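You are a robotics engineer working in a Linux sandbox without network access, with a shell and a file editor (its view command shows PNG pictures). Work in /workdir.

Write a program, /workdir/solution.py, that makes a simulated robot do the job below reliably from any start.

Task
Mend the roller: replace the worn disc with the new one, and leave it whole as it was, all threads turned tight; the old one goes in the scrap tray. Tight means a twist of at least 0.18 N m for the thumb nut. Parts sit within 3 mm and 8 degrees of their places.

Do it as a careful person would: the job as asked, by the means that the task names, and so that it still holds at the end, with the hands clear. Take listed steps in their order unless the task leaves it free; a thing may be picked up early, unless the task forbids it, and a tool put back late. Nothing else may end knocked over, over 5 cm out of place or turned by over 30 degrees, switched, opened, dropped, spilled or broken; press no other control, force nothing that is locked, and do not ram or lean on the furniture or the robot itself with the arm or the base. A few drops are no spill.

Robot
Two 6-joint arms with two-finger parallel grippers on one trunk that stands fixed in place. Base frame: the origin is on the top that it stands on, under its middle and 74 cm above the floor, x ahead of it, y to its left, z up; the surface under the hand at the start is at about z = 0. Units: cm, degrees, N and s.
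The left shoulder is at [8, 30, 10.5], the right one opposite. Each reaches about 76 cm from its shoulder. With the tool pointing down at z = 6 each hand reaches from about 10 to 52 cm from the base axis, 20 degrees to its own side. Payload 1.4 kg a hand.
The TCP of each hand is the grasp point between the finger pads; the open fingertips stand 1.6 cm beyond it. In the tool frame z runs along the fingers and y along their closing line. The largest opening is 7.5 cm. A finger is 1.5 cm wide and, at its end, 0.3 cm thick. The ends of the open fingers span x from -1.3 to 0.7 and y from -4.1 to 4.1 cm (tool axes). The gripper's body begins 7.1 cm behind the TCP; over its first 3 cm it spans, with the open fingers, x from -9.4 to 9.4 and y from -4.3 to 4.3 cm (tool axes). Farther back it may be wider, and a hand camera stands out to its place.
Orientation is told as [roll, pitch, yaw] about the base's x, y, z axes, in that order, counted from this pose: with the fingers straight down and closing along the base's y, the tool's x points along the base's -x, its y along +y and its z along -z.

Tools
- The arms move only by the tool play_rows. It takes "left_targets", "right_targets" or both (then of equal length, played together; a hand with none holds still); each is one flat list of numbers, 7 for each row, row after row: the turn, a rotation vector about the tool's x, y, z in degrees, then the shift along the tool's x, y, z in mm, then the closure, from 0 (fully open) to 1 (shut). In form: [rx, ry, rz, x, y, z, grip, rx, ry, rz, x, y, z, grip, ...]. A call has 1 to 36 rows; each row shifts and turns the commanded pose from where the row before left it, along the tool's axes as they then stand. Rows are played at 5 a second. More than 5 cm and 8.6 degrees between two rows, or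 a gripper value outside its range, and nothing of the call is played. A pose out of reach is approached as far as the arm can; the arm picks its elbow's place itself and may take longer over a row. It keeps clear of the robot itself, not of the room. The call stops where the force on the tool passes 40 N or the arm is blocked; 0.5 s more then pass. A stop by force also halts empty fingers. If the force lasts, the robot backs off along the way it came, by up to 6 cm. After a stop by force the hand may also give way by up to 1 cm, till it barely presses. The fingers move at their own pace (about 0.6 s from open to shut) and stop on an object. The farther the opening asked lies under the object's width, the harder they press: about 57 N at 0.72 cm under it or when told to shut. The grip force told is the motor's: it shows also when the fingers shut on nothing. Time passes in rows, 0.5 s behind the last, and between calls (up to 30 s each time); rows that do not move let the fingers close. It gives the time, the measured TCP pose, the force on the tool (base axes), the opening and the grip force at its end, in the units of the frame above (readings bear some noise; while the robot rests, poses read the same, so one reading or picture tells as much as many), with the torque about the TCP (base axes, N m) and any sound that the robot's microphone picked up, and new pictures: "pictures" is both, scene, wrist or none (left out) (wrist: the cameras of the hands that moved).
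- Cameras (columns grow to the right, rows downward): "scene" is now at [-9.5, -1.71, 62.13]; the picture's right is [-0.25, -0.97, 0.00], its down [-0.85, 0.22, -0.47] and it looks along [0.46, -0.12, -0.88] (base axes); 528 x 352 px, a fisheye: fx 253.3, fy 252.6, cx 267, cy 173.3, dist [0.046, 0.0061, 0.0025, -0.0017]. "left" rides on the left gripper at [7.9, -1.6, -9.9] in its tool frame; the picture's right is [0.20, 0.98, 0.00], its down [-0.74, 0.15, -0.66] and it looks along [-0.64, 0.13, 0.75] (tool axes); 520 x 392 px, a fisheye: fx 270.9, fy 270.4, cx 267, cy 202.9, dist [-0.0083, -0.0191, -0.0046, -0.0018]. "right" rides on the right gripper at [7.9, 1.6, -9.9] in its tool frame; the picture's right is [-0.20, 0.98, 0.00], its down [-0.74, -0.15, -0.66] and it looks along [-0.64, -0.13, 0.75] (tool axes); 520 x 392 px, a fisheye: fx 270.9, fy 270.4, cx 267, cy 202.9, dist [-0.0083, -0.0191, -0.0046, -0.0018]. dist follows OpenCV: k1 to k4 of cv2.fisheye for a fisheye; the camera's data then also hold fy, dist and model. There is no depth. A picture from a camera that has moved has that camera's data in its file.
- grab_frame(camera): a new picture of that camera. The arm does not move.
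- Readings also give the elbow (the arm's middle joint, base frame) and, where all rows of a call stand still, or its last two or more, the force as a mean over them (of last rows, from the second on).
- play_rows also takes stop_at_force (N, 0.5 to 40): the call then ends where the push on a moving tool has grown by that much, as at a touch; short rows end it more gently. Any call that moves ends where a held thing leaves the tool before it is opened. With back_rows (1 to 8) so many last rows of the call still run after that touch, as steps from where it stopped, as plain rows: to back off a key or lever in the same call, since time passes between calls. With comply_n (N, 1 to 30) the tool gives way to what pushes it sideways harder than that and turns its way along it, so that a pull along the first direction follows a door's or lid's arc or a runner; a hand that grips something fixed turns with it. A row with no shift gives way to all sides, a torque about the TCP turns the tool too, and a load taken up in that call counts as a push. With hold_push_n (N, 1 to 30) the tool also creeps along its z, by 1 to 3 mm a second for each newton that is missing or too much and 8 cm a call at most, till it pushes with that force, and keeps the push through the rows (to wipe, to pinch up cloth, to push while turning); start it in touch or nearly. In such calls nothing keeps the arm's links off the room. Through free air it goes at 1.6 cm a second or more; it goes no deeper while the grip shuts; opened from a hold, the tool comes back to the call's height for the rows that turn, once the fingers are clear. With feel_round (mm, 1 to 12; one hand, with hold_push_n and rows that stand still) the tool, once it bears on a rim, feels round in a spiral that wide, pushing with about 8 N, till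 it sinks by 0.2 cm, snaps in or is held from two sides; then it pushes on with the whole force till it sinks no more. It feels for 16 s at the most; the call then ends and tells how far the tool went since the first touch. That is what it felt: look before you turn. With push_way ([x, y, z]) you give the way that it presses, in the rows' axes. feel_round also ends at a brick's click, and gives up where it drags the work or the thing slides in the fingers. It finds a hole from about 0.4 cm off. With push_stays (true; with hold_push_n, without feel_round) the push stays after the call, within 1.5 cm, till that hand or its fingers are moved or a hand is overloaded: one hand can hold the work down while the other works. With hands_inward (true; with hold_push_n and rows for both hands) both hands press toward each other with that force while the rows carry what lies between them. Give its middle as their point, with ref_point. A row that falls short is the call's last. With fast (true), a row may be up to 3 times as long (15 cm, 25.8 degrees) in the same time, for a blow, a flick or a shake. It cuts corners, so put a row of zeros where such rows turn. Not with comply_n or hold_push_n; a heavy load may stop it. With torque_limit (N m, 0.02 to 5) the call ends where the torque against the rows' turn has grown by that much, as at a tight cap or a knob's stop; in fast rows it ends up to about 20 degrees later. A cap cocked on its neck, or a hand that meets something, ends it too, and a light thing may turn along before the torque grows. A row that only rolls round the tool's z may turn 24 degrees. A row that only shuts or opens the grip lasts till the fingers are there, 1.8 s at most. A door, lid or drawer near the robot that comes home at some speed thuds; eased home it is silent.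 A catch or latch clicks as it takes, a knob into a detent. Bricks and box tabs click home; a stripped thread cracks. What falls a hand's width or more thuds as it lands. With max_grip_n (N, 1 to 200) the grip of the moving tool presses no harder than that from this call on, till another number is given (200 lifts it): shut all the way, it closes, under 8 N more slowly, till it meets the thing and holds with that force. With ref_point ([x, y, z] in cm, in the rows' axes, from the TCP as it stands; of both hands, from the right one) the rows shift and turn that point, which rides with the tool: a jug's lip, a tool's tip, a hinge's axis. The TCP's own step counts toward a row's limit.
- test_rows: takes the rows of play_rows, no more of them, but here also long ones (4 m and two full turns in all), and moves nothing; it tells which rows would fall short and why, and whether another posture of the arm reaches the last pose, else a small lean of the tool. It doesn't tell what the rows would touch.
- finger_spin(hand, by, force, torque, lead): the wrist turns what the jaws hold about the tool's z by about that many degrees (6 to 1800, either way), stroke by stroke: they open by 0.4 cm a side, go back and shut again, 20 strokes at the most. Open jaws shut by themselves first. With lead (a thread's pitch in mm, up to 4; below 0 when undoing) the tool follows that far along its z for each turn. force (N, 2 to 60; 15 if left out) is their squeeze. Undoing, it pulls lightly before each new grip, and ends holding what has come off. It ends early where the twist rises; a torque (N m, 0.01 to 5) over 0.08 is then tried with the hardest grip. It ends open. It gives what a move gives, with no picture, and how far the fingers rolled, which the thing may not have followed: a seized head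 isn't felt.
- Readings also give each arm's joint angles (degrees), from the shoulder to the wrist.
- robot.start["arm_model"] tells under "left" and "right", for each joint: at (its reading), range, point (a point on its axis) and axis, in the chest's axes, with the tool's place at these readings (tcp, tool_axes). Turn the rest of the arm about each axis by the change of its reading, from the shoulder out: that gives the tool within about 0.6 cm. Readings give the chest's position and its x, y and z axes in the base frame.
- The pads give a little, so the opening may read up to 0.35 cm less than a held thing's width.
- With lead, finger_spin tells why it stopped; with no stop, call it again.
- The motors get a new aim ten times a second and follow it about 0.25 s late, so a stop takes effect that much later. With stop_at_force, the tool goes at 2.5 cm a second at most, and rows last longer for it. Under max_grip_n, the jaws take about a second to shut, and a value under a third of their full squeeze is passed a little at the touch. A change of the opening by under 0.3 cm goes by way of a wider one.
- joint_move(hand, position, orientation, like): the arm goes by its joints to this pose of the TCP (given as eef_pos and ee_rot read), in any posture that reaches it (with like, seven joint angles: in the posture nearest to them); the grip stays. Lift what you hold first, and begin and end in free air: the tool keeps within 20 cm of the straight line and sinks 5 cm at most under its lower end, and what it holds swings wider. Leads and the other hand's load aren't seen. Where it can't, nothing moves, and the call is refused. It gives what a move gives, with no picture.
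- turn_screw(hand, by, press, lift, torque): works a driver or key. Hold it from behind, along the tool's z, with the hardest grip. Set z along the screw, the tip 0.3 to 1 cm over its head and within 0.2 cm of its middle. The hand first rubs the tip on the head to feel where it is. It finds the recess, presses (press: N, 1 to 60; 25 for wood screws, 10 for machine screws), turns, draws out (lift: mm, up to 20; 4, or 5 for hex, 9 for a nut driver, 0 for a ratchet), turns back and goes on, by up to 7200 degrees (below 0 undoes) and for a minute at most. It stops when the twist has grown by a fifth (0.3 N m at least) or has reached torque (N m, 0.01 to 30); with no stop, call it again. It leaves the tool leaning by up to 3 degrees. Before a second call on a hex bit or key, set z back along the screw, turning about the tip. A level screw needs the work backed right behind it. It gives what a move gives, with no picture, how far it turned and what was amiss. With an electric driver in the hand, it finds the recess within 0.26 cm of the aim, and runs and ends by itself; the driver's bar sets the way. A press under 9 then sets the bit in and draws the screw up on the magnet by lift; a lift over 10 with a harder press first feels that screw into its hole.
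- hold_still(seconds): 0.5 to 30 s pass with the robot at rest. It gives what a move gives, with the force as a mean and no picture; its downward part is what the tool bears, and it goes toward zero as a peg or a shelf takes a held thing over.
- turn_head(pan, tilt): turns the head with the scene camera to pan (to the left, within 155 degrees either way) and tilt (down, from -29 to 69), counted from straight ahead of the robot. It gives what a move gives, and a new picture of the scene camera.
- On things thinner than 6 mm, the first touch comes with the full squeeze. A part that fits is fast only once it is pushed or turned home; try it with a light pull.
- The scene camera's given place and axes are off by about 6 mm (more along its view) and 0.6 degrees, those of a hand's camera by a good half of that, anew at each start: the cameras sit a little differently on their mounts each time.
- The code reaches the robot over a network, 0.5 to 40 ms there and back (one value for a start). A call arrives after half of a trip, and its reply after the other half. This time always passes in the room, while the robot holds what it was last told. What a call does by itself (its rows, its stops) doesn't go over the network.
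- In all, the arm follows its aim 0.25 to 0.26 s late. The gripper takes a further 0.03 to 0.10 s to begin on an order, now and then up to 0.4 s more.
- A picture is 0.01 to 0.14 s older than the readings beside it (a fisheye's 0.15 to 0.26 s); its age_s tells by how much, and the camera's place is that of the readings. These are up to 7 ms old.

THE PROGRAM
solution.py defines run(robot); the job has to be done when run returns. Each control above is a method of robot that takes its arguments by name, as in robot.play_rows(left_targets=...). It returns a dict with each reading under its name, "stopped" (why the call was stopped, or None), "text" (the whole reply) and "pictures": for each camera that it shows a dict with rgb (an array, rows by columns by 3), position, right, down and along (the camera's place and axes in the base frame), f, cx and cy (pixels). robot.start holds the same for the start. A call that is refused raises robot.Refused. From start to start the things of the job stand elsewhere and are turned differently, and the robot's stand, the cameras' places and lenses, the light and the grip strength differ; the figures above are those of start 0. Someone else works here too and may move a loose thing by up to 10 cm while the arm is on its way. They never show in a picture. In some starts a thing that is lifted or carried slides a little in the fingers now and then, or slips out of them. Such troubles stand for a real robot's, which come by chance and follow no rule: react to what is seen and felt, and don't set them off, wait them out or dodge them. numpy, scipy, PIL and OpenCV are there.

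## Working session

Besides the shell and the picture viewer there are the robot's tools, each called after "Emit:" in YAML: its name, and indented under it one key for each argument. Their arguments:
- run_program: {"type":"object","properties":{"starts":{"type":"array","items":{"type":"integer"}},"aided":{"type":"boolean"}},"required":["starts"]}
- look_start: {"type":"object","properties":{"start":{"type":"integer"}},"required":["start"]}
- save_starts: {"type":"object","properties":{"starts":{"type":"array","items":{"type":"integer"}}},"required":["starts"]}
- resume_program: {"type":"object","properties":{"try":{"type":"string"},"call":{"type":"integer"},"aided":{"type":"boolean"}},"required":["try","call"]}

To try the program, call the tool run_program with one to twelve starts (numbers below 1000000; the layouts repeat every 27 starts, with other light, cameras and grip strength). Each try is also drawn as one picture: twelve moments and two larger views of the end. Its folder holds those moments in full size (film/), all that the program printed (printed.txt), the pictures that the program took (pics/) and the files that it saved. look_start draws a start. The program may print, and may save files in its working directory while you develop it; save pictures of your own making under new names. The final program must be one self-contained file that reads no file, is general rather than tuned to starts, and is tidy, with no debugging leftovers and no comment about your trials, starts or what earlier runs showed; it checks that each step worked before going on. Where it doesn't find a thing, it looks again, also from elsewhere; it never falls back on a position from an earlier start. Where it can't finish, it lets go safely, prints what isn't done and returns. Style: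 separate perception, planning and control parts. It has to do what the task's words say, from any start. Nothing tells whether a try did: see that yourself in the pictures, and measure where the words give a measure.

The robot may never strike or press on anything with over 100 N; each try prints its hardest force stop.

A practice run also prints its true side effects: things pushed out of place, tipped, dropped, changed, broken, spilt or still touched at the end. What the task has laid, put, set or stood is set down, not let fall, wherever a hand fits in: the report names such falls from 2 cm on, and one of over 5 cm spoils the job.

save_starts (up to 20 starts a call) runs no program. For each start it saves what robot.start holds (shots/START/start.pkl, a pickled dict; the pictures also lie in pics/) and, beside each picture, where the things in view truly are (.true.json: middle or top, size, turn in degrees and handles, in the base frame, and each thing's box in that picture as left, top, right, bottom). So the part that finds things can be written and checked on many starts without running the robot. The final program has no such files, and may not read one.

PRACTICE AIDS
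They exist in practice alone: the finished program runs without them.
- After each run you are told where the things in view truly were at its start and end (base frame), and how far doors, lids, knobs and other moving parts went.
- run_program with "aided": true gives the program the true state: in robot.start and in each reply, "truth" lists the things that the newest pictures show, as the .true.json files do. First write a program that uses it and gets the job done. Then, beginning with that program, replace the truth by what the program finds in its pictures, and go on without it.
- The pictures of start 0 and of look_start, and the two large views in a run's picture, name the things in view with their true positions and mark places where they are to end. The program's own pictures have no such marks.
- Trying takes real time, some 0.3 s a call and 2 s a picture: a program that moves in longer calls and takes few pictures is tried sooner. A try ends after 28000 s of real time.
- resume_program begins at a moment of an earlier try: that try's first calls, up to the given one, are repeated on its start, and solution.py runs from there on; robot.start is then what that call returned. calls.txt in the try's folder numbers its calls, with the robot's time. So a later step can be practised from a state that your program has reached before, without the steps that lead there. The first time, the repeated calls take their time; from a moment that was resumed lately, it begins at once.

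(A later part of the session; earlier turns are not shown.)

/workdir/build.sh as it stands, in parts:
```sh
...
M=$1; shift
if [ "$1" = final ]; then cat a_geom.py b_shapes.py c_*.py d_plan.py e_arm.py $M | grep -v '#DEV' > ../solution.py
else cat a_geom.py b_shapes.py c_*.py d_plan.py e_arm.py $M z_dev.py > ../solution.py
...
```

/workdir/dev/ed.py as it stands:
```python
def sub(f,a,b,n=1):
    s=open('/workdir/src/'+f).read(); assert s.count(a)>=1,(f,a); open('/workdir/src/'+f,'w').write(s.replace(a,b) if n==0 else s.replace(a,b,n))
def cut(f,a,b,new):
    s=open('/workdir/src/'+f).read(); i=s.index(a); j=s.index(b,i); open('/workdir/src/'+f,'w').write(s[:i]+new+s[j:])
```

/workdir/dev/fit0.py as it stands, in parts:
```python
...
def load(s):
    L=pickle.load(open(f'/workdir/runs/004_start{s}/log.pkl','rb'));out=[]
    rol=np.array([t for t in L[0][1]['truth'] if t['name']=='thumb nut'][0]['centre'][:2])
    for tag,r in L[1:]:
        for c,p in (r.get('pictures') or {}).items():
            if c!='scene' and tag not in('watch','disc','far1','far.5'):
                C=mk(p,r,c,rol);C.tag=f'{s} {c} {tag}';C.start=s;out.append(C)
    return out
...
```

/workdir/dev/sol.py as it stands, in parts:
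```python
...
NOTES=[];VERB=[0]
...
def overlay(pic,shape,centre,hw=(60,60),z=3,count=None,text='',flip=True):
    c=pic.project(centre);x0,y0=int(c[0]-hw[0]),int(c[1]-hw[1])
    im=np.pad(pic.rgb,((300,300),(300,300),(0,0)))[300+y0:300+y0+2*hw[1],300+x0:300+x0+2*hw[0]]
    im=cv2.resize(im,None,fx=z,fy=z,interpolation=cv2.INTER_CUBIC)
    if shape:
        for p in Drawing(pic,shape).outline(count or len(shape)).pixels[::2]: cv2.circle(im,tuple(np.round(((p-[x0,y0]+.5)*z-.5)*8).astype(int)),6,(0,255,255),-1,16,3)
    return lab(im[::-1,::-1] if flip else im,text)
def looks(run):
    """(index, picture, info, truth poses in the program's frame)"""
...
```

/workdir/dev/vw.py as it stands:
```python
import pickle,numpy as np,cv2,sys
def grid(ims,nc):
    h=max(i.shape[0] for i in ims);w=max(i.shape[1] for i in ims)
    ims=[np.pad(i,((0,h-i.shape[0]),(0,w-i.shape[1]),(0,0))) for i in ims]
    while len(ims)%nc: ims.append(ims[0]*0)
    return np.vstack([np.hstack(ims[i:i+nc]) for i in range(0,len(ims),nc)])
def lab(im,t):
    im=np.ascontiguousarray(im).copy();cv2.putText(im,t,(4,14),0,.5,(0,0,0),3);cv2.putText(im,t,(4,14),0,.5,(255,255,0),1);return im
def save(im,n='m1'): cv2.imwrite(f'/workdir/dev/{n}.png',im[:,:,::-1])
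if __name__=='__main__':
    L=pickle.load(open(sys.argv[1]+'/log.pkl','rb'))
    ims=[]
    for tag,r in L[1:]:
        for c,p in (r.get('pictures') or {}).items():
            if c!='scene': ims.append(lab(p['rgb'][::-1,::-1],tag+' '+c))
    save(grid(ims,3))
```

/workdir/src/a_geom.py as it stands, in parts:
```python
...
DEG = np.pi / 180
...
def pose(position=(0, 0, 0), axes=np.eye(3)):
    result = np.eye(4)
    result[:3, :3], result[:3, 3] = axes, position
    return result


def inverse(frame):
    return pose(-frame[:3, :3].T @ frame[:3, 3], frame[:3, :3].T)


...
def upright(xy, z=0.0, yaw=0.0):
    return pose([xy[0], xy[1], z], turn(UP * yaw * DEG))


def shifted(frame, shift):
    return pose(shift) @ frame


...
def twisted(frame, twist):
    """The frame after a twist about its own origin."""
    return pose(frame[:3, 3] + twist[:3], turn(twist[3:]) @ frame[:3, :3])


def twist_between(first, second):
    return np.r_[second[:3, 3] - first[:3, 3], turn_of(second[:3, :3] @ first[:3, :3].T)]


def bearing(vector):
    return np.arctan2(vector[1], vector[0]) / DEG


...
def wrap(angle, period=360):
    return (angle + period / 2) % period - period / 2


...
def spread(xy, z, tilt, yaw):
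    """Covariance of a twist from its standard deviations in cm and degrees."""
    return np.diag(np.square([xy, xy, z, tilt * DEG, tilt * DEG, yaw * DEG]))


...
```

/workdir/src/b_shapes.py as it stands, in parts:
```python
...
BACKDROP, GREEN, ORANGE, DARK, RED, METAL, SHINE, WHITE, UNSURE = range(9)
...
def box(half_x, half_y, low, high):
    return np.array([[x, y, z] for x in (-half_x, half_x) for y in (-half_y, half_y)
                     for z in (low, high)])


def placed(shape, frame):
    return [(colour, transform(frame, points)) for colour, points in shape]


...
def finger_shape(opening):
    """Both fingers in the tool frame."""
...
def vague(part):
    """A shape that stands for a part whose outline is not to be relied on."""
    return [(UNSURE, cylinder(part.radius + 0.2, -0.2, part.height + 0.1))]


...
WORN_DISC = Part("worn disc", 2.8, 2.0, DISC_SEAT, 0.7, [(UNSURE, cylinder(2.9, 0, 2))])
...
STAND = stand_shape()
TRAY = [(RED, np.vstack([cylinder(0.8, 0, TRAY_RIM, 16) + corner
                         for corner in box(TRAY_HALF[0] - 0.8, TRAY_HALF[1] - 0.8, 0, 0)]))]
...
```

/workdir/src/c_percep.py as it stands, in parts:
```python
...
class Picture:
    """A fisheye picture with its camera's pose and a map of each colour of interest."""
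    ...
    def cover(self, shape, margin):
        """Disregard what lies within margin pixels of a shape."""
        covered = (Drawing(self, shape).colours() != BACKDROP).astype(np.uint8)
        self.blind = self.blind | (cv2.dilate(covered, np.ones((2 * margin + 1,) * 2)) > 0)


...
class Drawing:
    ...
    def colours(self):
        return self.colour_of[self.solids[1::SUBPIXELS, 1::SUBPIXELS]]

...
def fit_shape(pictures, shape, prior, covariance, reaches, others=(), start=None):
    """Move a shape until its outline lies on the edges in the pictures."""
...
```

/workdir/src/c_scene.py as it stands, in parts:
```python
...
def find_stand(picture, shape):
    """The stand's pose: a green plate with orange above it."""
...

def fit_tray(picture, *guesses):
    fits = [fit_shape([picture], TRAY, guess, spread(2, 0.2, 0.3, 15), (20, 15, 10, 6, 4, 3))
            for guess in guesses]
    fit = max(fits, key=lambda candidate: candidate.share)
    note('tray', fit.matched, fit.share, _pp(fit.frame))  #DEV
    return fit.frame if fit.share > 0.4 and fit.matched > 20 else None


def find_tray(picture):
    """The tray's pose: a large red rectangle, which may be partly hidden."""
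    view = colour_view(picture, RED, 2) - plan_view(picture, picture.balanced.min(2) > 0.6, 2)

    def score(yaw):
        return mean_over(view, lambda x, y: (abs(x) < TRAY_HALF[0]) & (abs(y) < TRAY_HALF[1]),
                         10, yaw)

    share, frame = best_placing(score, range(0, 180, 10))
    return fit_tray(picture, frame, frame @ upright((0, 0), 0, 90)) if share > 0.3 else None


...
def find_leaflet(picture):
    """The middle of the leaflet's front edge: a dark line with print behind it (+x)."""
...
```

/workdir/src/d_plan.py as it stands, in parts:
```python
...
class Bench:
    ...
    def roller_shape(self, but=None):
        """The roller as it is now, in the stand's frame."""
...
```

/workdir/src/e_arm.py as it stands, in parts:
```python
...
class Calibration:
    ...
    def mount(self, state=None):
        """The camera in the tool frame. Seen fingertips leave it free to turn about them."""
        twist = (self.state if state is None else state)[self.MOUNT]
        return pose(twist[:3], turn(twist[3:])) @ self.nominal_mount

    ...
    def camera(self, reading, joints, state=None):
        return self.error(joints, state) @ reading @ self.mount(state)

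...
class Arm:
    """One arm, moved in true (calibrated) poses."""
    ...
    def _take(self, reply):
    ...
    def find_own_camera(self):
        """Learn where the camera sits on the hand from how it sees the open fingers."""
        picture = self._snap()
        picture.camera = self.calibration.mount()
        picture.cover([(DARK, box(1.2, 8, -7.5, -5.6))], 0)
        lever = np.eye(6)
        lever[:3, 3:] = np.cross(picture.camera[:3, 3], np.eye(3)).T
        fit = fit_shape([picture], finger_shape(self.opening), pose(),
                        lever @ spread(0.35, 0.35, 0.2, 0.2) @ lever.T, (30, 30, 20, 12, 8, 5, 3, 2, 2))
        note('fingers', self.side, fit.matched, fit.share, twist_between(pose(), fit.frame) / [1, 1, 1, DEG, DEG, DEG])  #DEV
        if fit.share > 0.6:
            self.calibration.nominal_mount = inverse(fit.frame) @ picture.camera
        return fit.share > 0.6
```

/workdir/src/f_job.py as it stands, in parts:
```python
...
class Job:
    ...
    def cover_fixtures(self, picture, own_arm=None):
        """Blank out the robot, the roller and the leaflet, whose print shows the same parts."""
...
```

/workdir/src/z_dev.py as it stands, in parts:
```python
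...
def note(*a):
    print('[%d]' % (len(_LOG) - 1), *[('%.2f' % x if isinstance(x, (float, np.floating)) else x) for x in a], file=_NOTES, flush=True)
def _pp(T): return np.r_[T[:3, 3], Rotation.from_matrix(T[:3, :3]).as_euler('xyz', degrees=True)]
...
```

View /workdir/dev/m1.png

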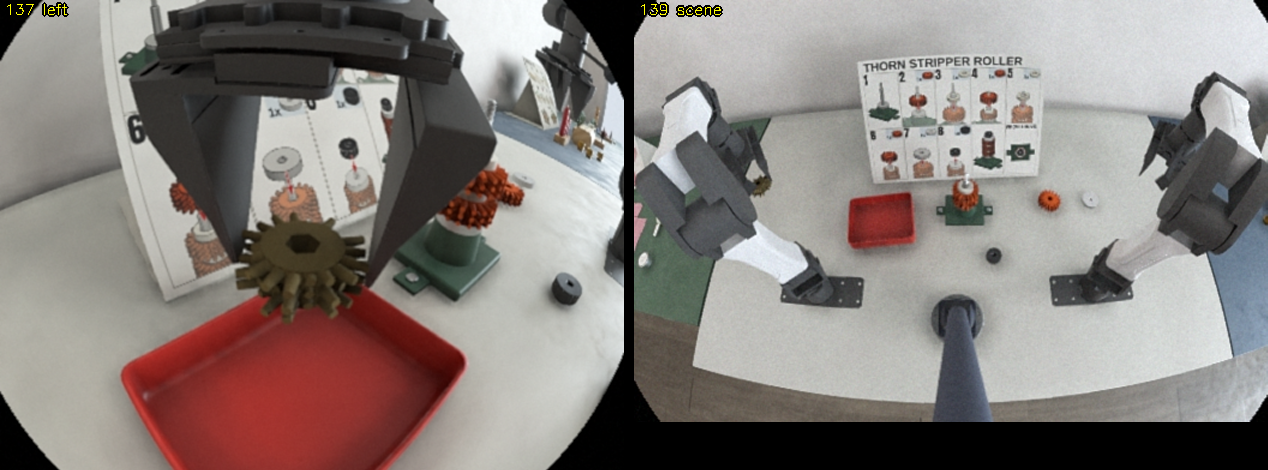

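```bash
cd /workdir/dev; cat > t_tray2.py <<'EOF'
from sol import *
class R:
    def __init__(s,st): s.start=st
ims=[]
for run in sorted(glob.glob('../runs/'+sys.argv[1])):
    L=pickle.load(open(run+'/log.pkl','rb'))
    n,kw,r=[l for l in L[:8] if l[0]=='turn_head'][0]
    J=Job(R(L[0][2]))
    for A in J.arms.values(): A._take(r)
    b=J.bench
    p=J.cover_fixtures(Picture(r['pictures']['scene']))
    b.stand=find_stand(p,b.roller_shape());b.leaflet=find_leaflet(J.cover_fixtures(p));NOTES.clear();b.tray=find_tray(J.cover_fixtures(p))
    T={t['name']:t for t in r['truth']}
    tr=np.array(T['scrap tray']['centre'])-T['thumb nut']['centre']
    e=inverse(b.stand)@b.tray
    print(run[8:],NOTES[-1][1],round(NOTES[-1][2],2),e[:2,3]-tr[:2],round(wrap(bearing(e[:,0])-T['scrap tray']['yaw'],180)),T['scrap tray'].get('size'))
    if NOTES[-1][2]<float(sys.argv[2]):
        p.rgb=(p.rgb*(1-.4*p.blind[...,None])).astype(np.uint8)
        ims.append(overlay(p,placed(TRAY,b.tray),b.tray[:3,3],(45,40),4,text=run[8:],flip=False))
if ims: save(grid(ims,4))
EOF
python3 t_tray2.py '01[02]_*' 0.7
```

```text
010_start0 91 0.98 [0.08 0.38] 0 [15.0, 12.0, 3.5]
010_start1 74 0.91 [0.35 0.46] 1 [15.0, 12.0, 3.5]
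010_start10 43 0.53 [ 0.37 -0.26] 1 [15.0, 12.0, 3.5]
010_start11 86 0.98 [0.37 0.53] 0 [15.0, 12.0, 3.5]
010_start19 85 0.91 [0.22 0.29] 1 [15.0, 12.0, 3.5]
010_start2 44 0.48 [ 0.4  -0.06] 0 [15.0, 12.0, 3.5]
010_start4 78 0.77 [0.19 0.02] 0 [15.0, 12.0, 3.5]
010_start5 80 0.8 [0.32 0.23] 0 [15.0, 12.0, 3.5]
010_start6 42 0.5 [-0.1  0.2] 0 [15.0, 12.0, 3.5]
010_start7 95 0.95 [-0.03  0.16] 1 [15.0, 12.0, 3.5]
010_start8 86 0.98 [0.65 0.7 ] 0 [15.0, 12.0, 3.5]
010_start9 57 0.61 [0.37 0.13] -1 [15.0, 12.0, 3.5]
012_start12 93 0.94 [0.07 0.26] 0 [15.0, 12.0, 3.5]
012_start14 42 0.6 [ 0.24 -0.38] 0 [15.0, 12.0, 3.5]
012_start15 88 0.96 [0.25 0.29] 0 [15.0, 12.0, 3.5]
012_start16 89 0.97 [0.42 0.24] 0 [15.0, 12.0, 3.5]
012_start17 42 0.52 [ 1.87 -0.93] -90 [15.0, 12.0, 3.5]
012_start18 64 0.65 [0.39 0.08] 1 [15.0, 12.0, 3.5]
012_start21 88 0.91 [0.15 0.18] 1 [15.0, 12.0, 3.5]
012_start22 81 0.84 [0.21 0.35] 0 [15.0, 12.0, 3.5]
012_start23 65 0.76 [0.45 0.4 ] 0 [15.0, 12.0, 3.5]
012_start25 70 0.71 [0.25 0.05] 0 [15.0, 12.0, 3.5]
012_start26 68 0.68 [0.38 0.11] 0 [15.0, 12.0, 3.5]
012_start4 79 0.79 [ 0.15 -0.  ] 0 [15.0, 12.0, 3.5]
```

View /workdir/dev/m1.png

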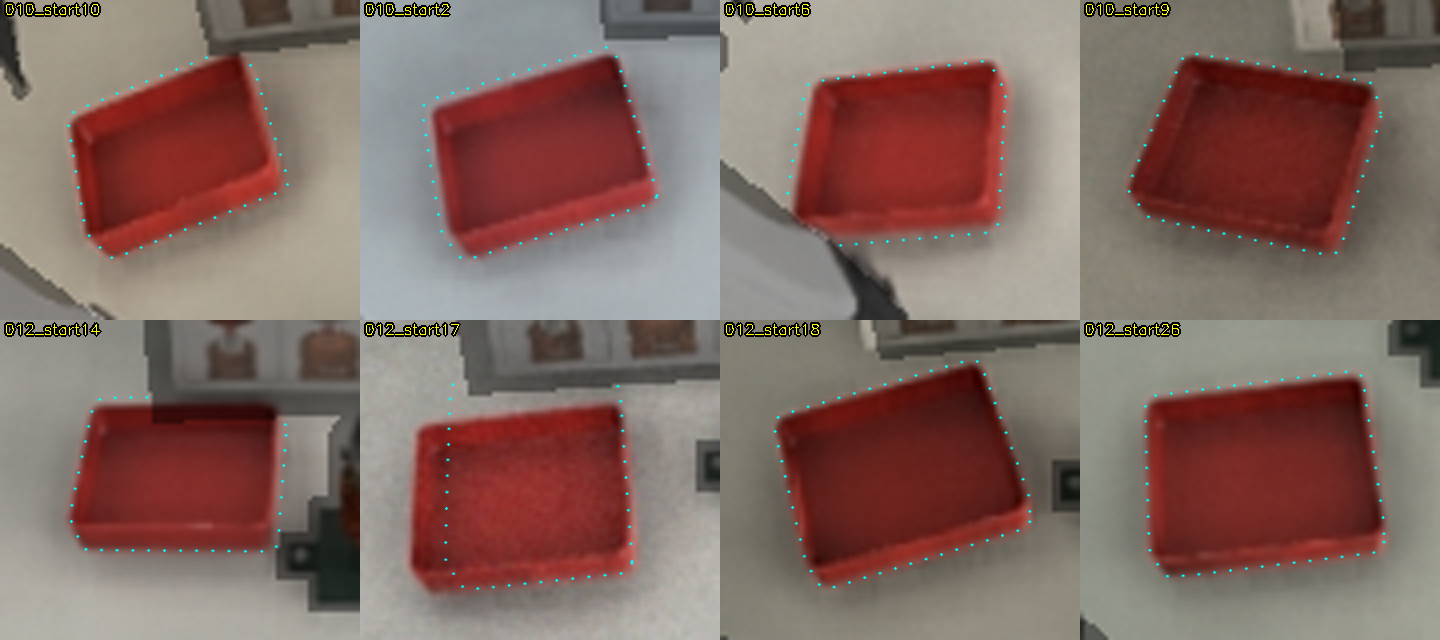

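```bash
cd /workdir/dev; cat ed.py; python3 - <<'EOF'
from ed import *
cut('c_scene.py','def fit_tray','def find_tray','''def fit_tray(picture, *guesses):
    """The tray's pose; the fit is free to err along the view, and is then put on the table."""
    fits = [fit_shape([picture], TRAY, guess, spread(2, 2, 0.3, 15), (20, 15, 10, 6, 4, 3, 2))
            for guess in guesses]
    fit = max(fits, key=lambda candidate: candidate.share)
    note('tray', fit.matched, fit.share, _pp(fit.frame))  #DEV
    if fit.share < 0.55 or fit.matched < 20:
        return None
    view = fit.frame[:3, 3] - picture.camera[:3, 3]
    return shifted(fit.frame, -view * fit.frame[2, 3] / view[2])


''')
EOF
sed -n 50,72p ../src/c_scene.py; python3 t_tray2.py '01[02]_*' 0.7
```

```text
def sub(f,a,b,n=1):
    s=open('/workdir/src/'+f).read(); assert s.count(a)>=1,(f,a); open('/workdir/src/'+f,'w').write(s.replace(a,b) if n==0 else s.replace(a,b,n))
def cut(f,a,b,new):
    s=open('/workdir/src/'+f).read(); i=s.index(a); j=s.index(b,i); open('/workdir/src/'+f,'w').write(s[:i]+new+s[j:])
    return fit.frame if fit.share > 0.5 else None


def fit_tray(picture, *guesses):
    """The tray's pose; the fit is free to err along the view, and is then put on the table."""
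    fits = [fit_shape([picture], TRAY, guess, spread(2, 2, 0.3, 15), (20, 15, 10, 6, 4, 3, 2))
            for guess in guesses]
    fit = max(fits, key=lambda candidate: candidate.share)
    note('tray', fit.matched, fit.share, _pp(fit.frame))  #DEV
    if fit.share < 0.55 or fit.matched < 20:
        return None
    view = fit.frame[:3, 3] - picture.camera[:3, 3]
    return shifted(fit.frame, -view * fit.frame[2, 3] / view[2])


def find_tray(picture):
    """The tray's pose: a large red rectangle, which may be partly hidden."""
    view = colour_view(picture, RED, 2) - plan_view(picture, picture.balanced.min(2) > 0.6, 2)

    def score(yaw):
        return mean_over(view, lambda x, y: (abs(x) < TRAY_HALF[0]) & (abs(y) < TRAY_HALF[1]),
                         10, yaw)

010_start0 90 0.97 [-0.06  0.26] 0 [15.0, 12.0, 3.5]
010_start1 76 0.94 [0.11 0.35] 0 [15.0, 12.0, 3.5]
010_start10 81 1.0 [-0.06 -0.17] 0 [15.0, 12.0, 3.5]
010_start11 86 0.99 [0.12 0.36] 0 [15.0, 12.0, 3.5]
010_start19 91 0.98 [-0.06  0.13] 0 [15.0, 12.0, 3.5]
010_start2 86 0.95 [ 0.13 -0.46] 0 [15.0, 12.0, 3.5]
010_start4 93 0.94 [0.03 0.01] 0 [15.0, 12.0, 3.5]
010_start5 96 0.97 [0.22 0.21] 0 [15.0, 12.0, 3.5]
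010_start6 82 0.98 [ 0.23 -0.11] 0 [15.0, 12.0, 3.5]
010_start7 99 0.99 [-0.17  0.13] 1 [15.0, 12.0, 3.5]
010_start8 86 0.99 [0.37 0.49] 0 [15.0, 12.0, 3.5]
010_start9 85 0.91 [0.14 0.17] 0 [15.0, 12.0, 3.5]
012_start12 96 0.98 [-0.13  0.16] 0 [15.0, 12.0, 3.5]
012_start14 65 0.93 [-0.08 -0.02] 1 [15.0, 12.0, 3.5]
012_start15 89 0.97 [0.09 0.21] 0 [15.0, 12.0, 3.5]
012_start16 90 0.98 [0.15 0.14] 0 [15.0, 12.0, 3.5]
012_start17 91 0.95 [-0.03  0.03] 0 [15.0, 12.0, 3.5]
012_start18 87 0.89 [ 0.12 -0.04] 0 [15.0, 12.0, 3.5]
012_start21 94 0.97 [-0.05  0.14] 1 [15.0, 12.0, 3.5]
012_start22 90 0.94 [0.04 0.3 ] 1 [15.0, 12.0, 3.5]
012_start23 81 0.96 [0.12 0.31] 0 [15.0, 12.0, 3.5]
012_start25 92 0.94 [0.04 0.02] 0 [15.0, 12.0, 3.5]
012_start26 97 0.97 [0.02 0.07] 0 [15.0, 12.0, 3.5]
012_start4 98 0.99 [-0.   -0.03] 1 [15.0, 12.0, 3.5]
```

```bash
cd /workdir; grep -hE "\] stand" runs/0{09,10,12}_*/notes.txt | awk '{printf "%s/%s/%s ", $3,$4,$5}'; echo; grep -hE "\] leaflet" runs/0{10,12}_*/notes.txt | awk '{printf "%s ", $3}'; echo;  grep -hE "\] fingers" runs/0{10,12}_*/notes.txt | awk '{printf "%s ", $5}'; echo; grep -hE "\] clutter" runs/0{10,12}_*/notes.txt | awk '{printf "%s ", $3}'; echo; cd dev; cat > t_tray3.py <<'EOF'
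from sol import *
import re
for run in sorted(glob.glob('../runs/'+sys.argv[1])):
    t=open(run+'/notes.txt').read()
    idx=[int(i) for i in re.findall(r'\[(\d+)\] tray',t)][1:2]
    for i,p,c,T in looks(run[8:]):
        if i in idx:
            p.cover(placed(vague(WORN_DISC),c['held']),4); p.cover(placed(STAND,c['stand']),2)
            g=T['scrap tray']@upright((0,0),0,90);out=[]
            for d in [(0,0,0),(1,-1,5),(-1.5,1,-5)]:
                NOTES.clear();f=fit_tray(p,g@upright(d,0,d[2]));out.append((NOTES[-1][1],round(NOTES[-1][2],2),None if f is None else (twist_between(g,f)/[1,1,1,1,1,DEG])[[0,1,5]].round(1).tolist()))
            print(run[8:],out)
EOF
python3 t_tray3.py '01[02]_*'
```

```text
0.16/19/0.21 0.51/61/0.82 0.57/69/0.67 0.57/64/0.81 0.59/82/0.81 0.57/86/0.80 0.57/84/0.81 0.60/72/0.68 0.57/88/0.84 0.50/83/0.77 0.63/79/0.76 0.60/88/0.81 0.47/74/0.68 0.61/77/0.73 0.56/85/0.78 0.48/88/0.79 0.48/92/0.81 0.57/83/0.75 0.57/74/0.69 0.62/90/0.86 0.57/89/0.79 0.54/83/0.77 0.52/82/0.73 0.58/86/0.77 0.58/87/0.77 0.56/91/0.80 0.59/76/0.72 0.62/86/0.79 0.61/88/0.79 
1.02 0.89 0.91 1.11 1.12 0.71 1.04 1.00 0.96 0.99 1.09 0.95 0.92 0.89 0.98 0.98 0.65 0.83 1.04 0.88 0.90 0.99 0.91 1.07 
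0.81 0.88 0.78 0.88 0.85 0.71 0.74 0.74 0.80 0.83 0.67 0.68 0.84 0.86 0.81 0.67 0.70 0.75 0.85 0.79 0.68 0.84 0.73 0.76 0.79 0.65 0.81 0.71 0.75 0.81 0.79 0.34 0.32 0.32 0.70 0.82 0.63 0.77 0.25 0.58 0.62 0.74 0.78 0.26 0.22 0.68 0.79 0.67 0.75 0.78 0.77 0.82 0.78 0.79 0.83 
0 0 0 0 0 0 0 0 0 0 0 0 0 0 0 0 0 0 0 0 0 0 0 0 0 0 0 0 0 0 0 0 0 0 0 0 0 0 0 0 0 0 0 0 0 0 0 0 0 0 0 0 0 
010_start0 [(224, 0.91, [-0.2, 0.2, 0.2]), (225, 0.91, [-0.2, 0.2, 0.2]), (225, 0.91, [-0.2, 0.2, 0.2])]
010_start1 [(230, 0.87, [0.2, 0.1, 0.6]), (230, 0.8, [0.2, 0.1, 0.6]), (233, 0.88, [0.1, 0.1, 0.6])]
010_start10 [(297, 0.97, [-0.6, 0.2, 0.1]), (297, 0.97, [-0.6, 0.2, 0.1]), (297, 0.96, [-0.6, 0.2, 0.1])]
010_start11 [(227, 0.86, [-0.5, 0.3, 0.1]), (225, 0.81, [-0.5, 0.3, 0.1]), (226, 0.89, [-0.5, 0.3, 0.2])]
010_start19 [(217, 0.73, [0.1, 0.1, 0.3]), (218, 0.73, [0.1, 0.1, 0.3]), (218, 0.7, [0.1, 0.1, 0.3])]
010_start2 [(218, 0.94, [-0.1, 0.2, 0.3]), (218, 0.92, [-0.1, 0.2, 0.3]), (219, 0.95, [-0.1, 0.2, 0.3])]
010_start4 [(244, 0.96, [-0.0, 0.1, 0.6]), (243, 0.88, [-0.0, 0.1, 0.6]), (243, 0.95, [-0.0, 0.1, 0.6])]
010_start5 [(208, 0.94, [-0.0, 0.1, 0.2]), (205, 0.88, [-0.0, 0.1, 0.2]), (206, 0.9, [-0.0, 0.1, 0.2])]
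010_start6 [(227, 0.93, [0.2, 0.1, 0.5]), (228, 0.93, [0.2, 0.1, 0.5]), (230, 0.93, [0.2, 0.1, 0.5])]
010_start7 [(227, 0.86, [0.0, 0.0, 0.3]), (227, 0.8, [0.0, 0.0, 0.3]), (226, 0.86, [0.0, 0.0, 0.3])]
010_start8 [(202, 0.8, [-0.2, 0.0, 0.4]), (203, 0.7, [-0.2, 0.0, 0.4]), (224, 0.89, [-0.2, 0.0, 0.4])]
010_start9 [(243, 0.78, [0.2, 0.1, -0.0]), (245, 0.8, [0.2, 0.1, -0.1]), (246, 0.8, [0.2, 0.1, -0.1])]
012_start12 [(225, 0.93, [0.0, 0.1, -0.2]), (227, 0.93, [0.0, 0.1, -0.2]), (224, 0.93, [0.0, 0.1, -0.2])]
012_start14 [(195, 0.89, [-0.0, 0.1, 0.5]), (194, 0.82, [-0.0, 0.1, 0.5]), (195, 0.89, [-0.0, 0.1, 0.5])]
012_start15 [(213, 0.88, [-0.0, 0.0, -0.2]), (215, 0.73, [-0.0, 0.0, -0.2]), (214, 0.88, [-0.0, 0.0, -0.2])]
012_start16 [(222, 0.91, [-0.4, 0.3, -0.2]), (222, 0.85, [-0.4, 0.3, -0.2]), (223, 0.93, [-0.4, 0.3, -0.2])]
012_start17 [(172, 0.82, [-0.1, 0.2, 0.1]), (173, 0.82, [-0.1, 0.2, 0.0]), (170, 0.82, [-0.1, 0.2, 0.0])]
012_start18 [(218, 0.94, [-0.1, 0.2, -0.1]), (218, 0.85, [-0.1, 0.2, -0.1]), (218, 0.93, [-0.0, 0.2, -0.1])]
012_start21 [(246, 0.77, [0.1, 0.2, 0.4]), (245, 0.77, [0.1, 0.2, 0.4]), (245, 0.77, [0.1, 0.2, 0.4])]
012_start22 [(221, 0.92, [0.2, -0.0, 0.2]), (221, 0.83, [0.2, -0.0, 0.2]), (220, 0.91, [0.2, -0.0, 0.2])]
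012_start23 [(190, 0.75, [-0.4, 0.2, -0.2]), (186, 0.66, [-0.4, 0.2, -0.2]), (185, 0.76, [-0.4, 0.2, -0.1])]
012_start25 [(280, 0.93, [0.1, 0.3, -0.2]), (281, 0.94, [0.1, 0.3, -0.2]), (282, 0.94, [0.1, 0.3, -0.2])]
012_start26 [(248, 0.95, [-0.0, 0.1, 0.1]), (250, 0.88, [-0.0, 0.1, 0.1]), (245, 0.94, [-0.0, 0.1, 0.1])]
012_start4 [(244, 0.96, [-0.0, 0.1, 0.5]), (243, 0.89, [-0.0, 0.1, 0.5]), (244, 0.96, [-0.0, 0.1, 0.5])]
```

```bash
cd /workdir; grep -E "\] fingers" runs/0{10,12}_*/notes.txt | awk '$5<0.66' | cut -c6-130; cd dev; cat > t_fing2.py <<'EOF'
from sol import *
import re
ims=[]
for run in sorted(glob.glob('../runs/'+sys.argv[1])):
    t=open(run+'/notes.txt').read()
    F=[(int(i),s,float(x)) for i,s,x in re.findall(r'\[(\d+)\] fingers (\w+) \d+ (\S+)',t)]
    if min(f[2] for f in F)>float(sys.argv[2]): continue
    L=pickle.load(open(run+'/log.pkl','rb'))
    class R: start=L[0][2]
    for i,s,x in F:
        if min(f[2] for f in F if f[1]==s)>float(sys.argv[2]): continue
        A=Arm(R,s);A._take(L[i][2]);P=Picture(L[i][2]['pictures'][s]);A._snap=lambda:P
        NOTES.clear();A.find_own_camera();n=NOTES[-1];print(run[8:],i,s,x,n[2],round(n[3],2),n[4])
        fr=twisted(pose(),n[4]*[1,1,1,DEG,DEG,DEG])
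        ims.append(overlay(P,placed(finger_shape(A.opening),fr),np.array([-1,0,-1.]),(200,130),1,text=run[8:]+' %.2f'%n[3]))
if len(ims)<16: save(grid(ims,4))
EOF
python3 t_fing2.py '01[02]_*' 0.6
```

```text
012_start12/notes.txt:[18] fingers right 202 0.65 [-0.02  0.02 -0.07  0.21  0.3   0.02]
012_start16/notes.txt:[18] fingers right 112 0.34 [-0.08 -0.06 -0.64 -0.08  0.01  0.02]
012_start16/notes.txt:[20] fingers right 105 0.32 [-0.08 -0.06 -0.63 -0.06 -0.07  0.02]
012_start16/notes.txt:[22] fingers right 105 0.32 [-0.07 -0.08 -0.65  0.03  0.03 -0.04]
012_start17/notes.txt:[18] fingers right 219 0.63 [ 0.31 -0.04 -0.67  0.09  0.17  0.14]
012_start18/notes.txt:[18] fingers right 81 0.25 [-0.11  0.02 -0.9  -0.09 -0.1   0.02]
012_start18/notes.txt:[20] fingers right 176 0.58 [-0.44 -0.05 -0.01  0.02  0.05  0.16]
012_start18/notes.txt:[22] fingers right 189 0.62 [-0.43 -0.06 -0.01 -0.12  0.08  0.14]
012_start22/notes.txt:[7] fingers right 91 0.26 [ 0.48 -0.11 -0.76 -0.08 -0.    0.05]
012_start22/notes.txt:[9] fingers right 73 0.22 [ 0.01  0.05 -0.63 -0.1  -0.09  0.08]
012_start16 18 right 0.34 112 0.34 [-0.08 -0.06 -0.64 -0.08  0.01  0.02]
012_start16 20 right 0.32 105 0.32 [-0.08 -0.06 -0.63 -0.06 -0.07  0.02]
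012_start16 22 right 0.32 105 0.32 [-0.07 -0.08 -0.65  0.03  0.03 -0.04]
012_start16 24 right 0.7 213 0.7 [-0.49 -0.17  0.49 -0.02  0.26  0.03]
012_start18 18 right 0.25 81 0.25 [-0.11  0.02 -0.9  -0.09 -0.1   0.02]
012_start18 20 right 0.58 176 0.58 [-0.44 -0.05 -0.01  0.02  0.05  0.16]
012_start18 22 right 0.62 189 0.62 [-0.43 -0.06 -0.01 -0.12  0.08  0.14]
012_start22 7 right 0.26 91 0.26 [ 0.48 -0.11 -0.76 -0.08 -0.    0.05]
012_start22 9 right 0.22 73 0.22 [ 0.01  0.05 -0.63 -0.1  -0.09  0.08]
012_start22 11 right 0.68 208 0.68 [ 0.08 -0.19  0.44 -0.26  0.17  0.25]
```

View /workdir/dev/m1.png

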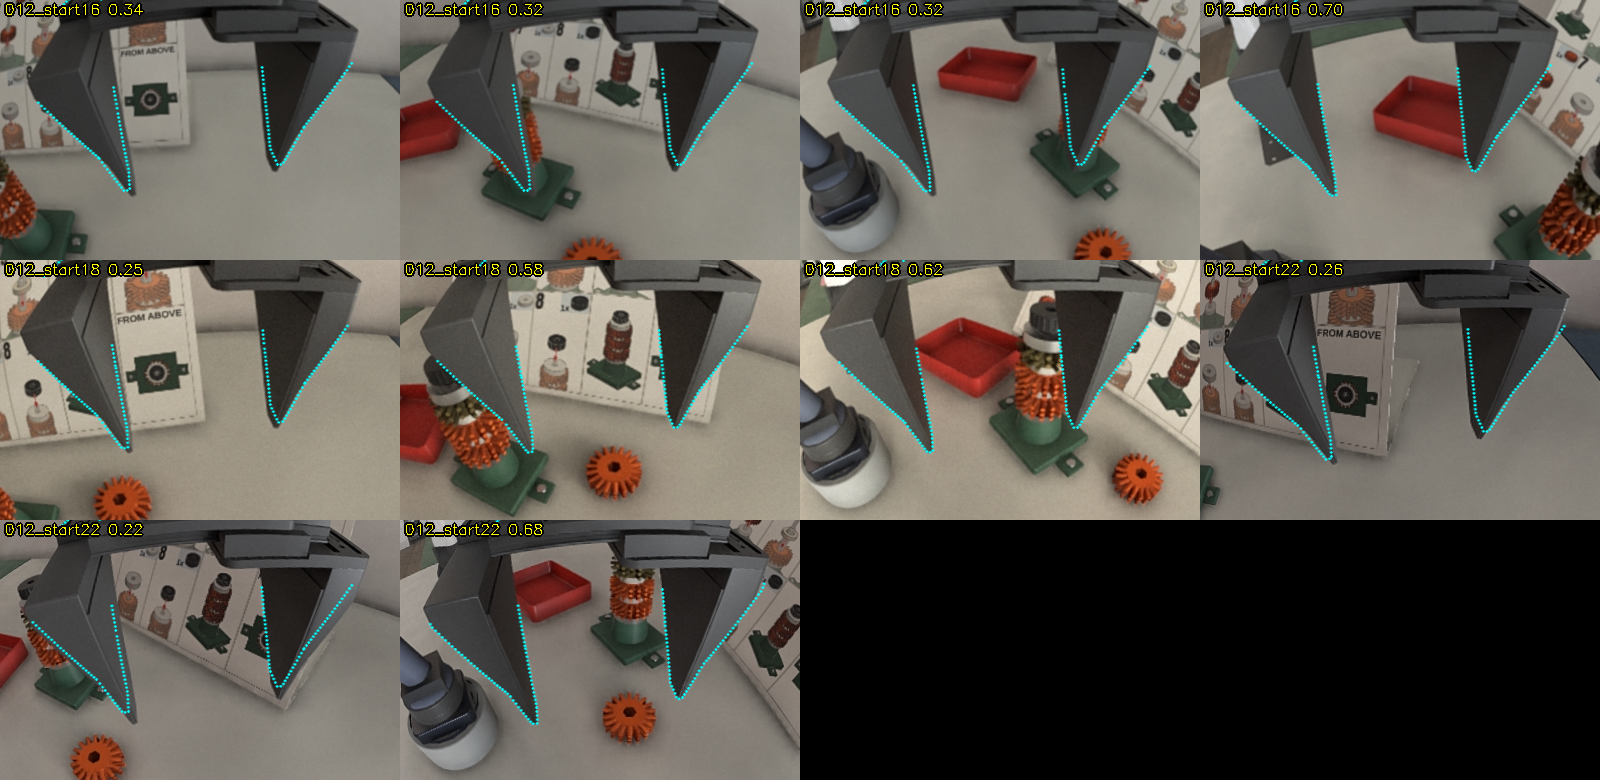

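```bash
cd /workdir/dev; python3 - <<'EOF'
from ed import *
sub('e_arm.py','''        fit = fit_shape([picture], finger_shape(self.opening), pose(),
                        lever @ spread(0.35, 0.35, 0.2, 0.2) @ lever.T, (30, 30, 20, 12, 8, 5, 3, 2, 2))
''','''        covariance = lever @ spread(0.35, 0.35, 0.2, 0.2) @ lever.T
        fits = [fit_shape([picture], finger_shape(self.opening), pose(), covariance,
                          (30, 30, 20, 12, 8, 5, 3, 2, 2))]
        fits += [fit_shape([picture], finger_shape(self.opening), pose(), covariance,
                           (12, 8, 5, 3, 2, 2), start=shifted(fits[0].frame, nearer * picture.camera[:3, 3]))
                 for nearer in (0.05, -0.05)]
        fit = max(fits, key=lambda candidate: candidate.matched)
''')
EOF
python3 t_fing2.py '01[02]_*' 0.6; python3 - <<'EOF'
from sol import *
L=pickle.load(open('../runs/012_start16/log.pkl','rb'))
class R: start=L[0][2]
A=Arm(R,'right');A._take(L[18][2]);P=Picture(L[18][2]['pictures']['right']);P.camera=A.calibration.mount();P.cover([(DARK, box(1.2, 8, -7.5, -5.6))], 0)
lever = np.eye(6);lever[:3, 3:] = np.cross(P.camera[:3, 3], np.eye(3)).T
cov=lever @ spread(0.35, 0.35, 0.2, 0.2) @ lever.T
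R_=(30, 30, 20, 12, 8, 5, 3, 2, 2);ims=[]
for k in (0,1,2,3,4,6):
    fr=fit_shape([P],finger_shape(7.5),pose(),cov,R_[:k]).frame if k else pose();print(k,fr[:3,3])
    ims.append(overlay(P,placed(finger_shape(A.opening),fr),np.array([-1,0,-1.]),(200,130),1,text=str(k)))
P.rgb=(np.dstack([P.colours[...,2]]*3)*80).astype(np.uint8);ims.append(overlay(P,None,np.array([-1,0,-1.]),(200,130),1))
save(grid(ims,4))
EOF
```

```text
012_start16 18 right 0.34 241 0.81 [-0.49 -0.17  0.47  0.07  0.28  0.11]
012_start16 20 right 0.32 185 0.62 [-0.5  -0.17  0.49  0.06  0.18  0.02]
012_start16 22 right 0.32 218 0.73 [-0.5  -0.17  0.48  0.02  0.16  0.05]
012_start16 24 right 0.7 214 0.72 [-0.49 -0.17  0.49 -0.02  0.25  0.03]
012_start18 18 right 0.25 187 0.61 [-0.43 -0.05 -0.04 -0.11  0.2   0.12]
012_start18 20 right 0.58 176 0.58 [-0.44 -0.05 -0.01  0.02  0.05  0.16]
012_start18 22 right 0.62 191 0.59 [-0.43 -0.06 -0.01 -0.12  0.08  0.14]
012_start22 7 right 0.26 201 0.63 [ 0.07 -0.19  0.44 -0.17  0.25  0.19]
012_start22 9 right 0.22 93 0.31 [-0.27 -0.2   0.01 -0.13 -0.12  0.1 ]
012_start22 11 right 0.68 208 0.68 [ 0.08 -0.19  0.44 -0.26  0.17  0.25]
0 [0. 0. 0.]
1 [-0.33 -0.1  -0.07]
2 [-0.24 -0.08 -0.38]
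3 [-0.19 -0.08 -0.49]
4 [-0.15 -0.08 -0.56]
6 [-0.11 -0.07 -0.63]
```

View /workdir/dev/m1.png

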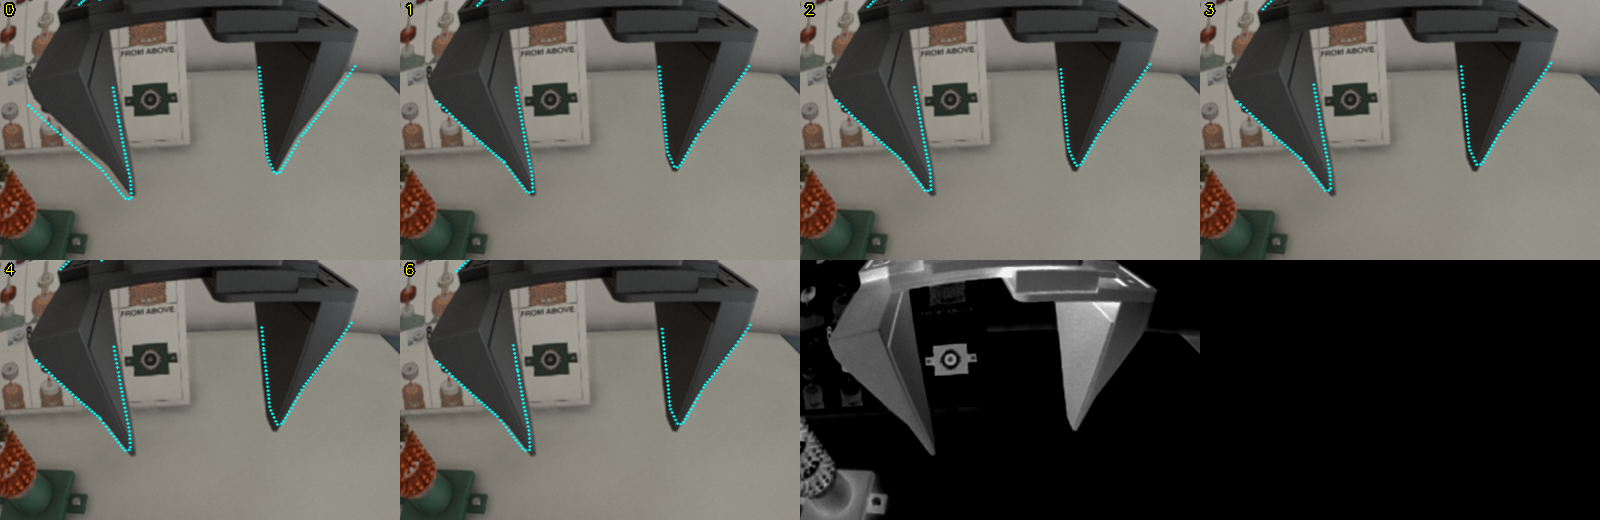

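```bash
cd /workdir/dev; python3 - <<'EOF'
from ed import *
cut('e_arm.py','''        covariance = lever @ spread(0.35''',"        note('fingers'",'''        covariance = lever @ spread(0.35, 0.35, 0.2, 0.2) @ lever.T
        fit = fit_shape([picture], finger_shape(self.opening), pose(), covariance,
                        (30, 30, 20, 12, 8, 5, 3, 2, 2))
''')
sub('e_arm.py','picture.cover([(DARK, box(1.2, 8, -7.5, -5.6))], 0)','picture.cover([(DARK, box(4.5, 8, -7.5, -5.6) - [3.3, 0, 0])], 0)')
EOF
python3 t_fing2.py '01[02]_*' 1.1 | awk '{print $1,$3,$4,$6, $7,$8,$9,$10}' | paste - - 
```

```text
010_start0 right 0.81 0.93 [-0.33 -0.13 0.15 0.15	010_start0 left 0.88 0.95 [-0.33 0.24 0.53 0.28
010_start1 right 0.78 0.98 [ 0.2 0.11 -0.31	010_start1 left 0.88 0.97 [ 0.05 0.22 0.31
010_start10 right 0.85 0.91 [ 0.32 -0.12 0.34	010_start10 left 0.71 0.91 [-0.22 -0.14 0.11 0.27
010_start11 right 0.74 0.83 [-0.5 -0.52 0.12 0.15	010_start11 left 0.74 0.92 [-0.2 0.24 -0.43 0.46
010_start19 left 0.8 0.88 [-0.83 0.07 0.04 0.01	010_start19 right 0.83 0.94 [-0. -0.1 0.21 0.29
010_start2 left 0.67 0.93 [ 0.18 -0.07 -0.25	010_start2 right 0.68 0.89 [-0.24 -0.03 0.03 0.26
010_start4 left 0.84 0.94 [-0.52 -0.2 0.15 0.24	010_start4 right 0.86 0.94 [ 0.03 -0.24 0.3
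010_start5 left 0.81 0.95 [-0.03 0.15 0.1 0.24	010_start5 right 0.67 0.85 [ 0.19 -0.41 -0.33
010_start6 right 0.7 0.88 [-0.02 0.14 -0.67 0.24	010_start6 left 0.75 0.9 [-0.39 -0.07 -0.24 0.35
010_start7 left 0.85 0.93 [-0.84 -0.19 0.29 0.15	010_start7 right 0.79 0.95 [ 0.09 -0.01 -0.1
010_start8 right 0.68 0.83 [ 0.1 -0.03 -0.04	010_start8 left 0.84 0.97 [-0.02 0.15 0.18 -0.07
010_start9 left 0.73 0.9 [-0.46 -0.16 -0.14 0.19	010_start9 right 0.76 0.88 [ 0.04 -0.05 0.13
012_start12 left 0.79 0.96 [ 0.3 -0.32 -0.16	012_start12 right 0.65 0.78 [-0.02 0.02 -0.07 0.21
012_start14 left 0.81 0.93 [ 0.02 -0.36 0.46	012_start14 right 0.71 0.95 [ 0.47 0.19 -0.69
012_start15 left 0.75 0.93 [-0.09 -0.07 -0.17 0.27	012_start15 right 0.81 0.95 [ 0.28 0.14 0.
012_start16 left 0.79 0.93 [-0.12 0.23 0.45 0.11	012_start16 right 0.34 0.94 [-0.49 -0.17 0.47 0.07
012_start16 right 0.32 0.72 [-0.5 -0.17 0.48 0.06	012_start16 right 0.32 0.86 [-0.49 -0.17 0.48 0.01
012_start16 right 0.7 0.84 [-0.49 -0.17 0.49 -0.01	012_start17 left 0.82 0.97 [-0. 0.11 0.09 0.05
012_start17 right 0.63 0.83 [ 0.31 -0.04 -0.67	012_start18 left 0.77 0.98 [ 0.1 -0.1 -0.22
012_start18 right 0.25 0.74 [-0.43 -0.05 -0.04 -0.1	012_start18 right 0.58 0.69 [-0.44 -0.06 -0. 0.01
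012_start18 right 0.62 0.75 [-0.43 -0.06 -0.01 -0.12	012_start21 left 0.74 0.93 [-0.2 -0.07 -0.25 0.24
012_start21 right 0.78 0.95 [-0.01 -0.57 -0.19 0.05	012_start22 right 0.26 0.75 [ 0.07 -0.19 0.44
012_start22 right 0.22 0.69 [ 0.08 -0.19 0.45	012_start22 right 0.68 0.77 [ 0.08 -0.19 0.44
012_start22 left 0.79 0.98 [-0.08 -0.56 -0.21 0.31	012_start23 right 0.67 0.84 [ 0.17 -0.05 -0.39
012_start23 left 0.75 0.9 [-0.23 0.13 0.16 0.42	012_start25 left 0.78 0.98 [ 0.38 -0.21 -0.39
012_start25 right 0.77 0.92 [-0.37 -0.06 0.06 0.36	012_start26 left 0.82 0.97 [ 0.72 -0.2 -0.28
012_start26 right 0.78 0.94 [-0.08 -0.03 -0.14 0.2	012_start4 left 0.79 0.94 [-0.53 -0.2 0.15 0.24
012_start4 right 0.83 0.94 [ 0.03 -0.25 0.3	
```

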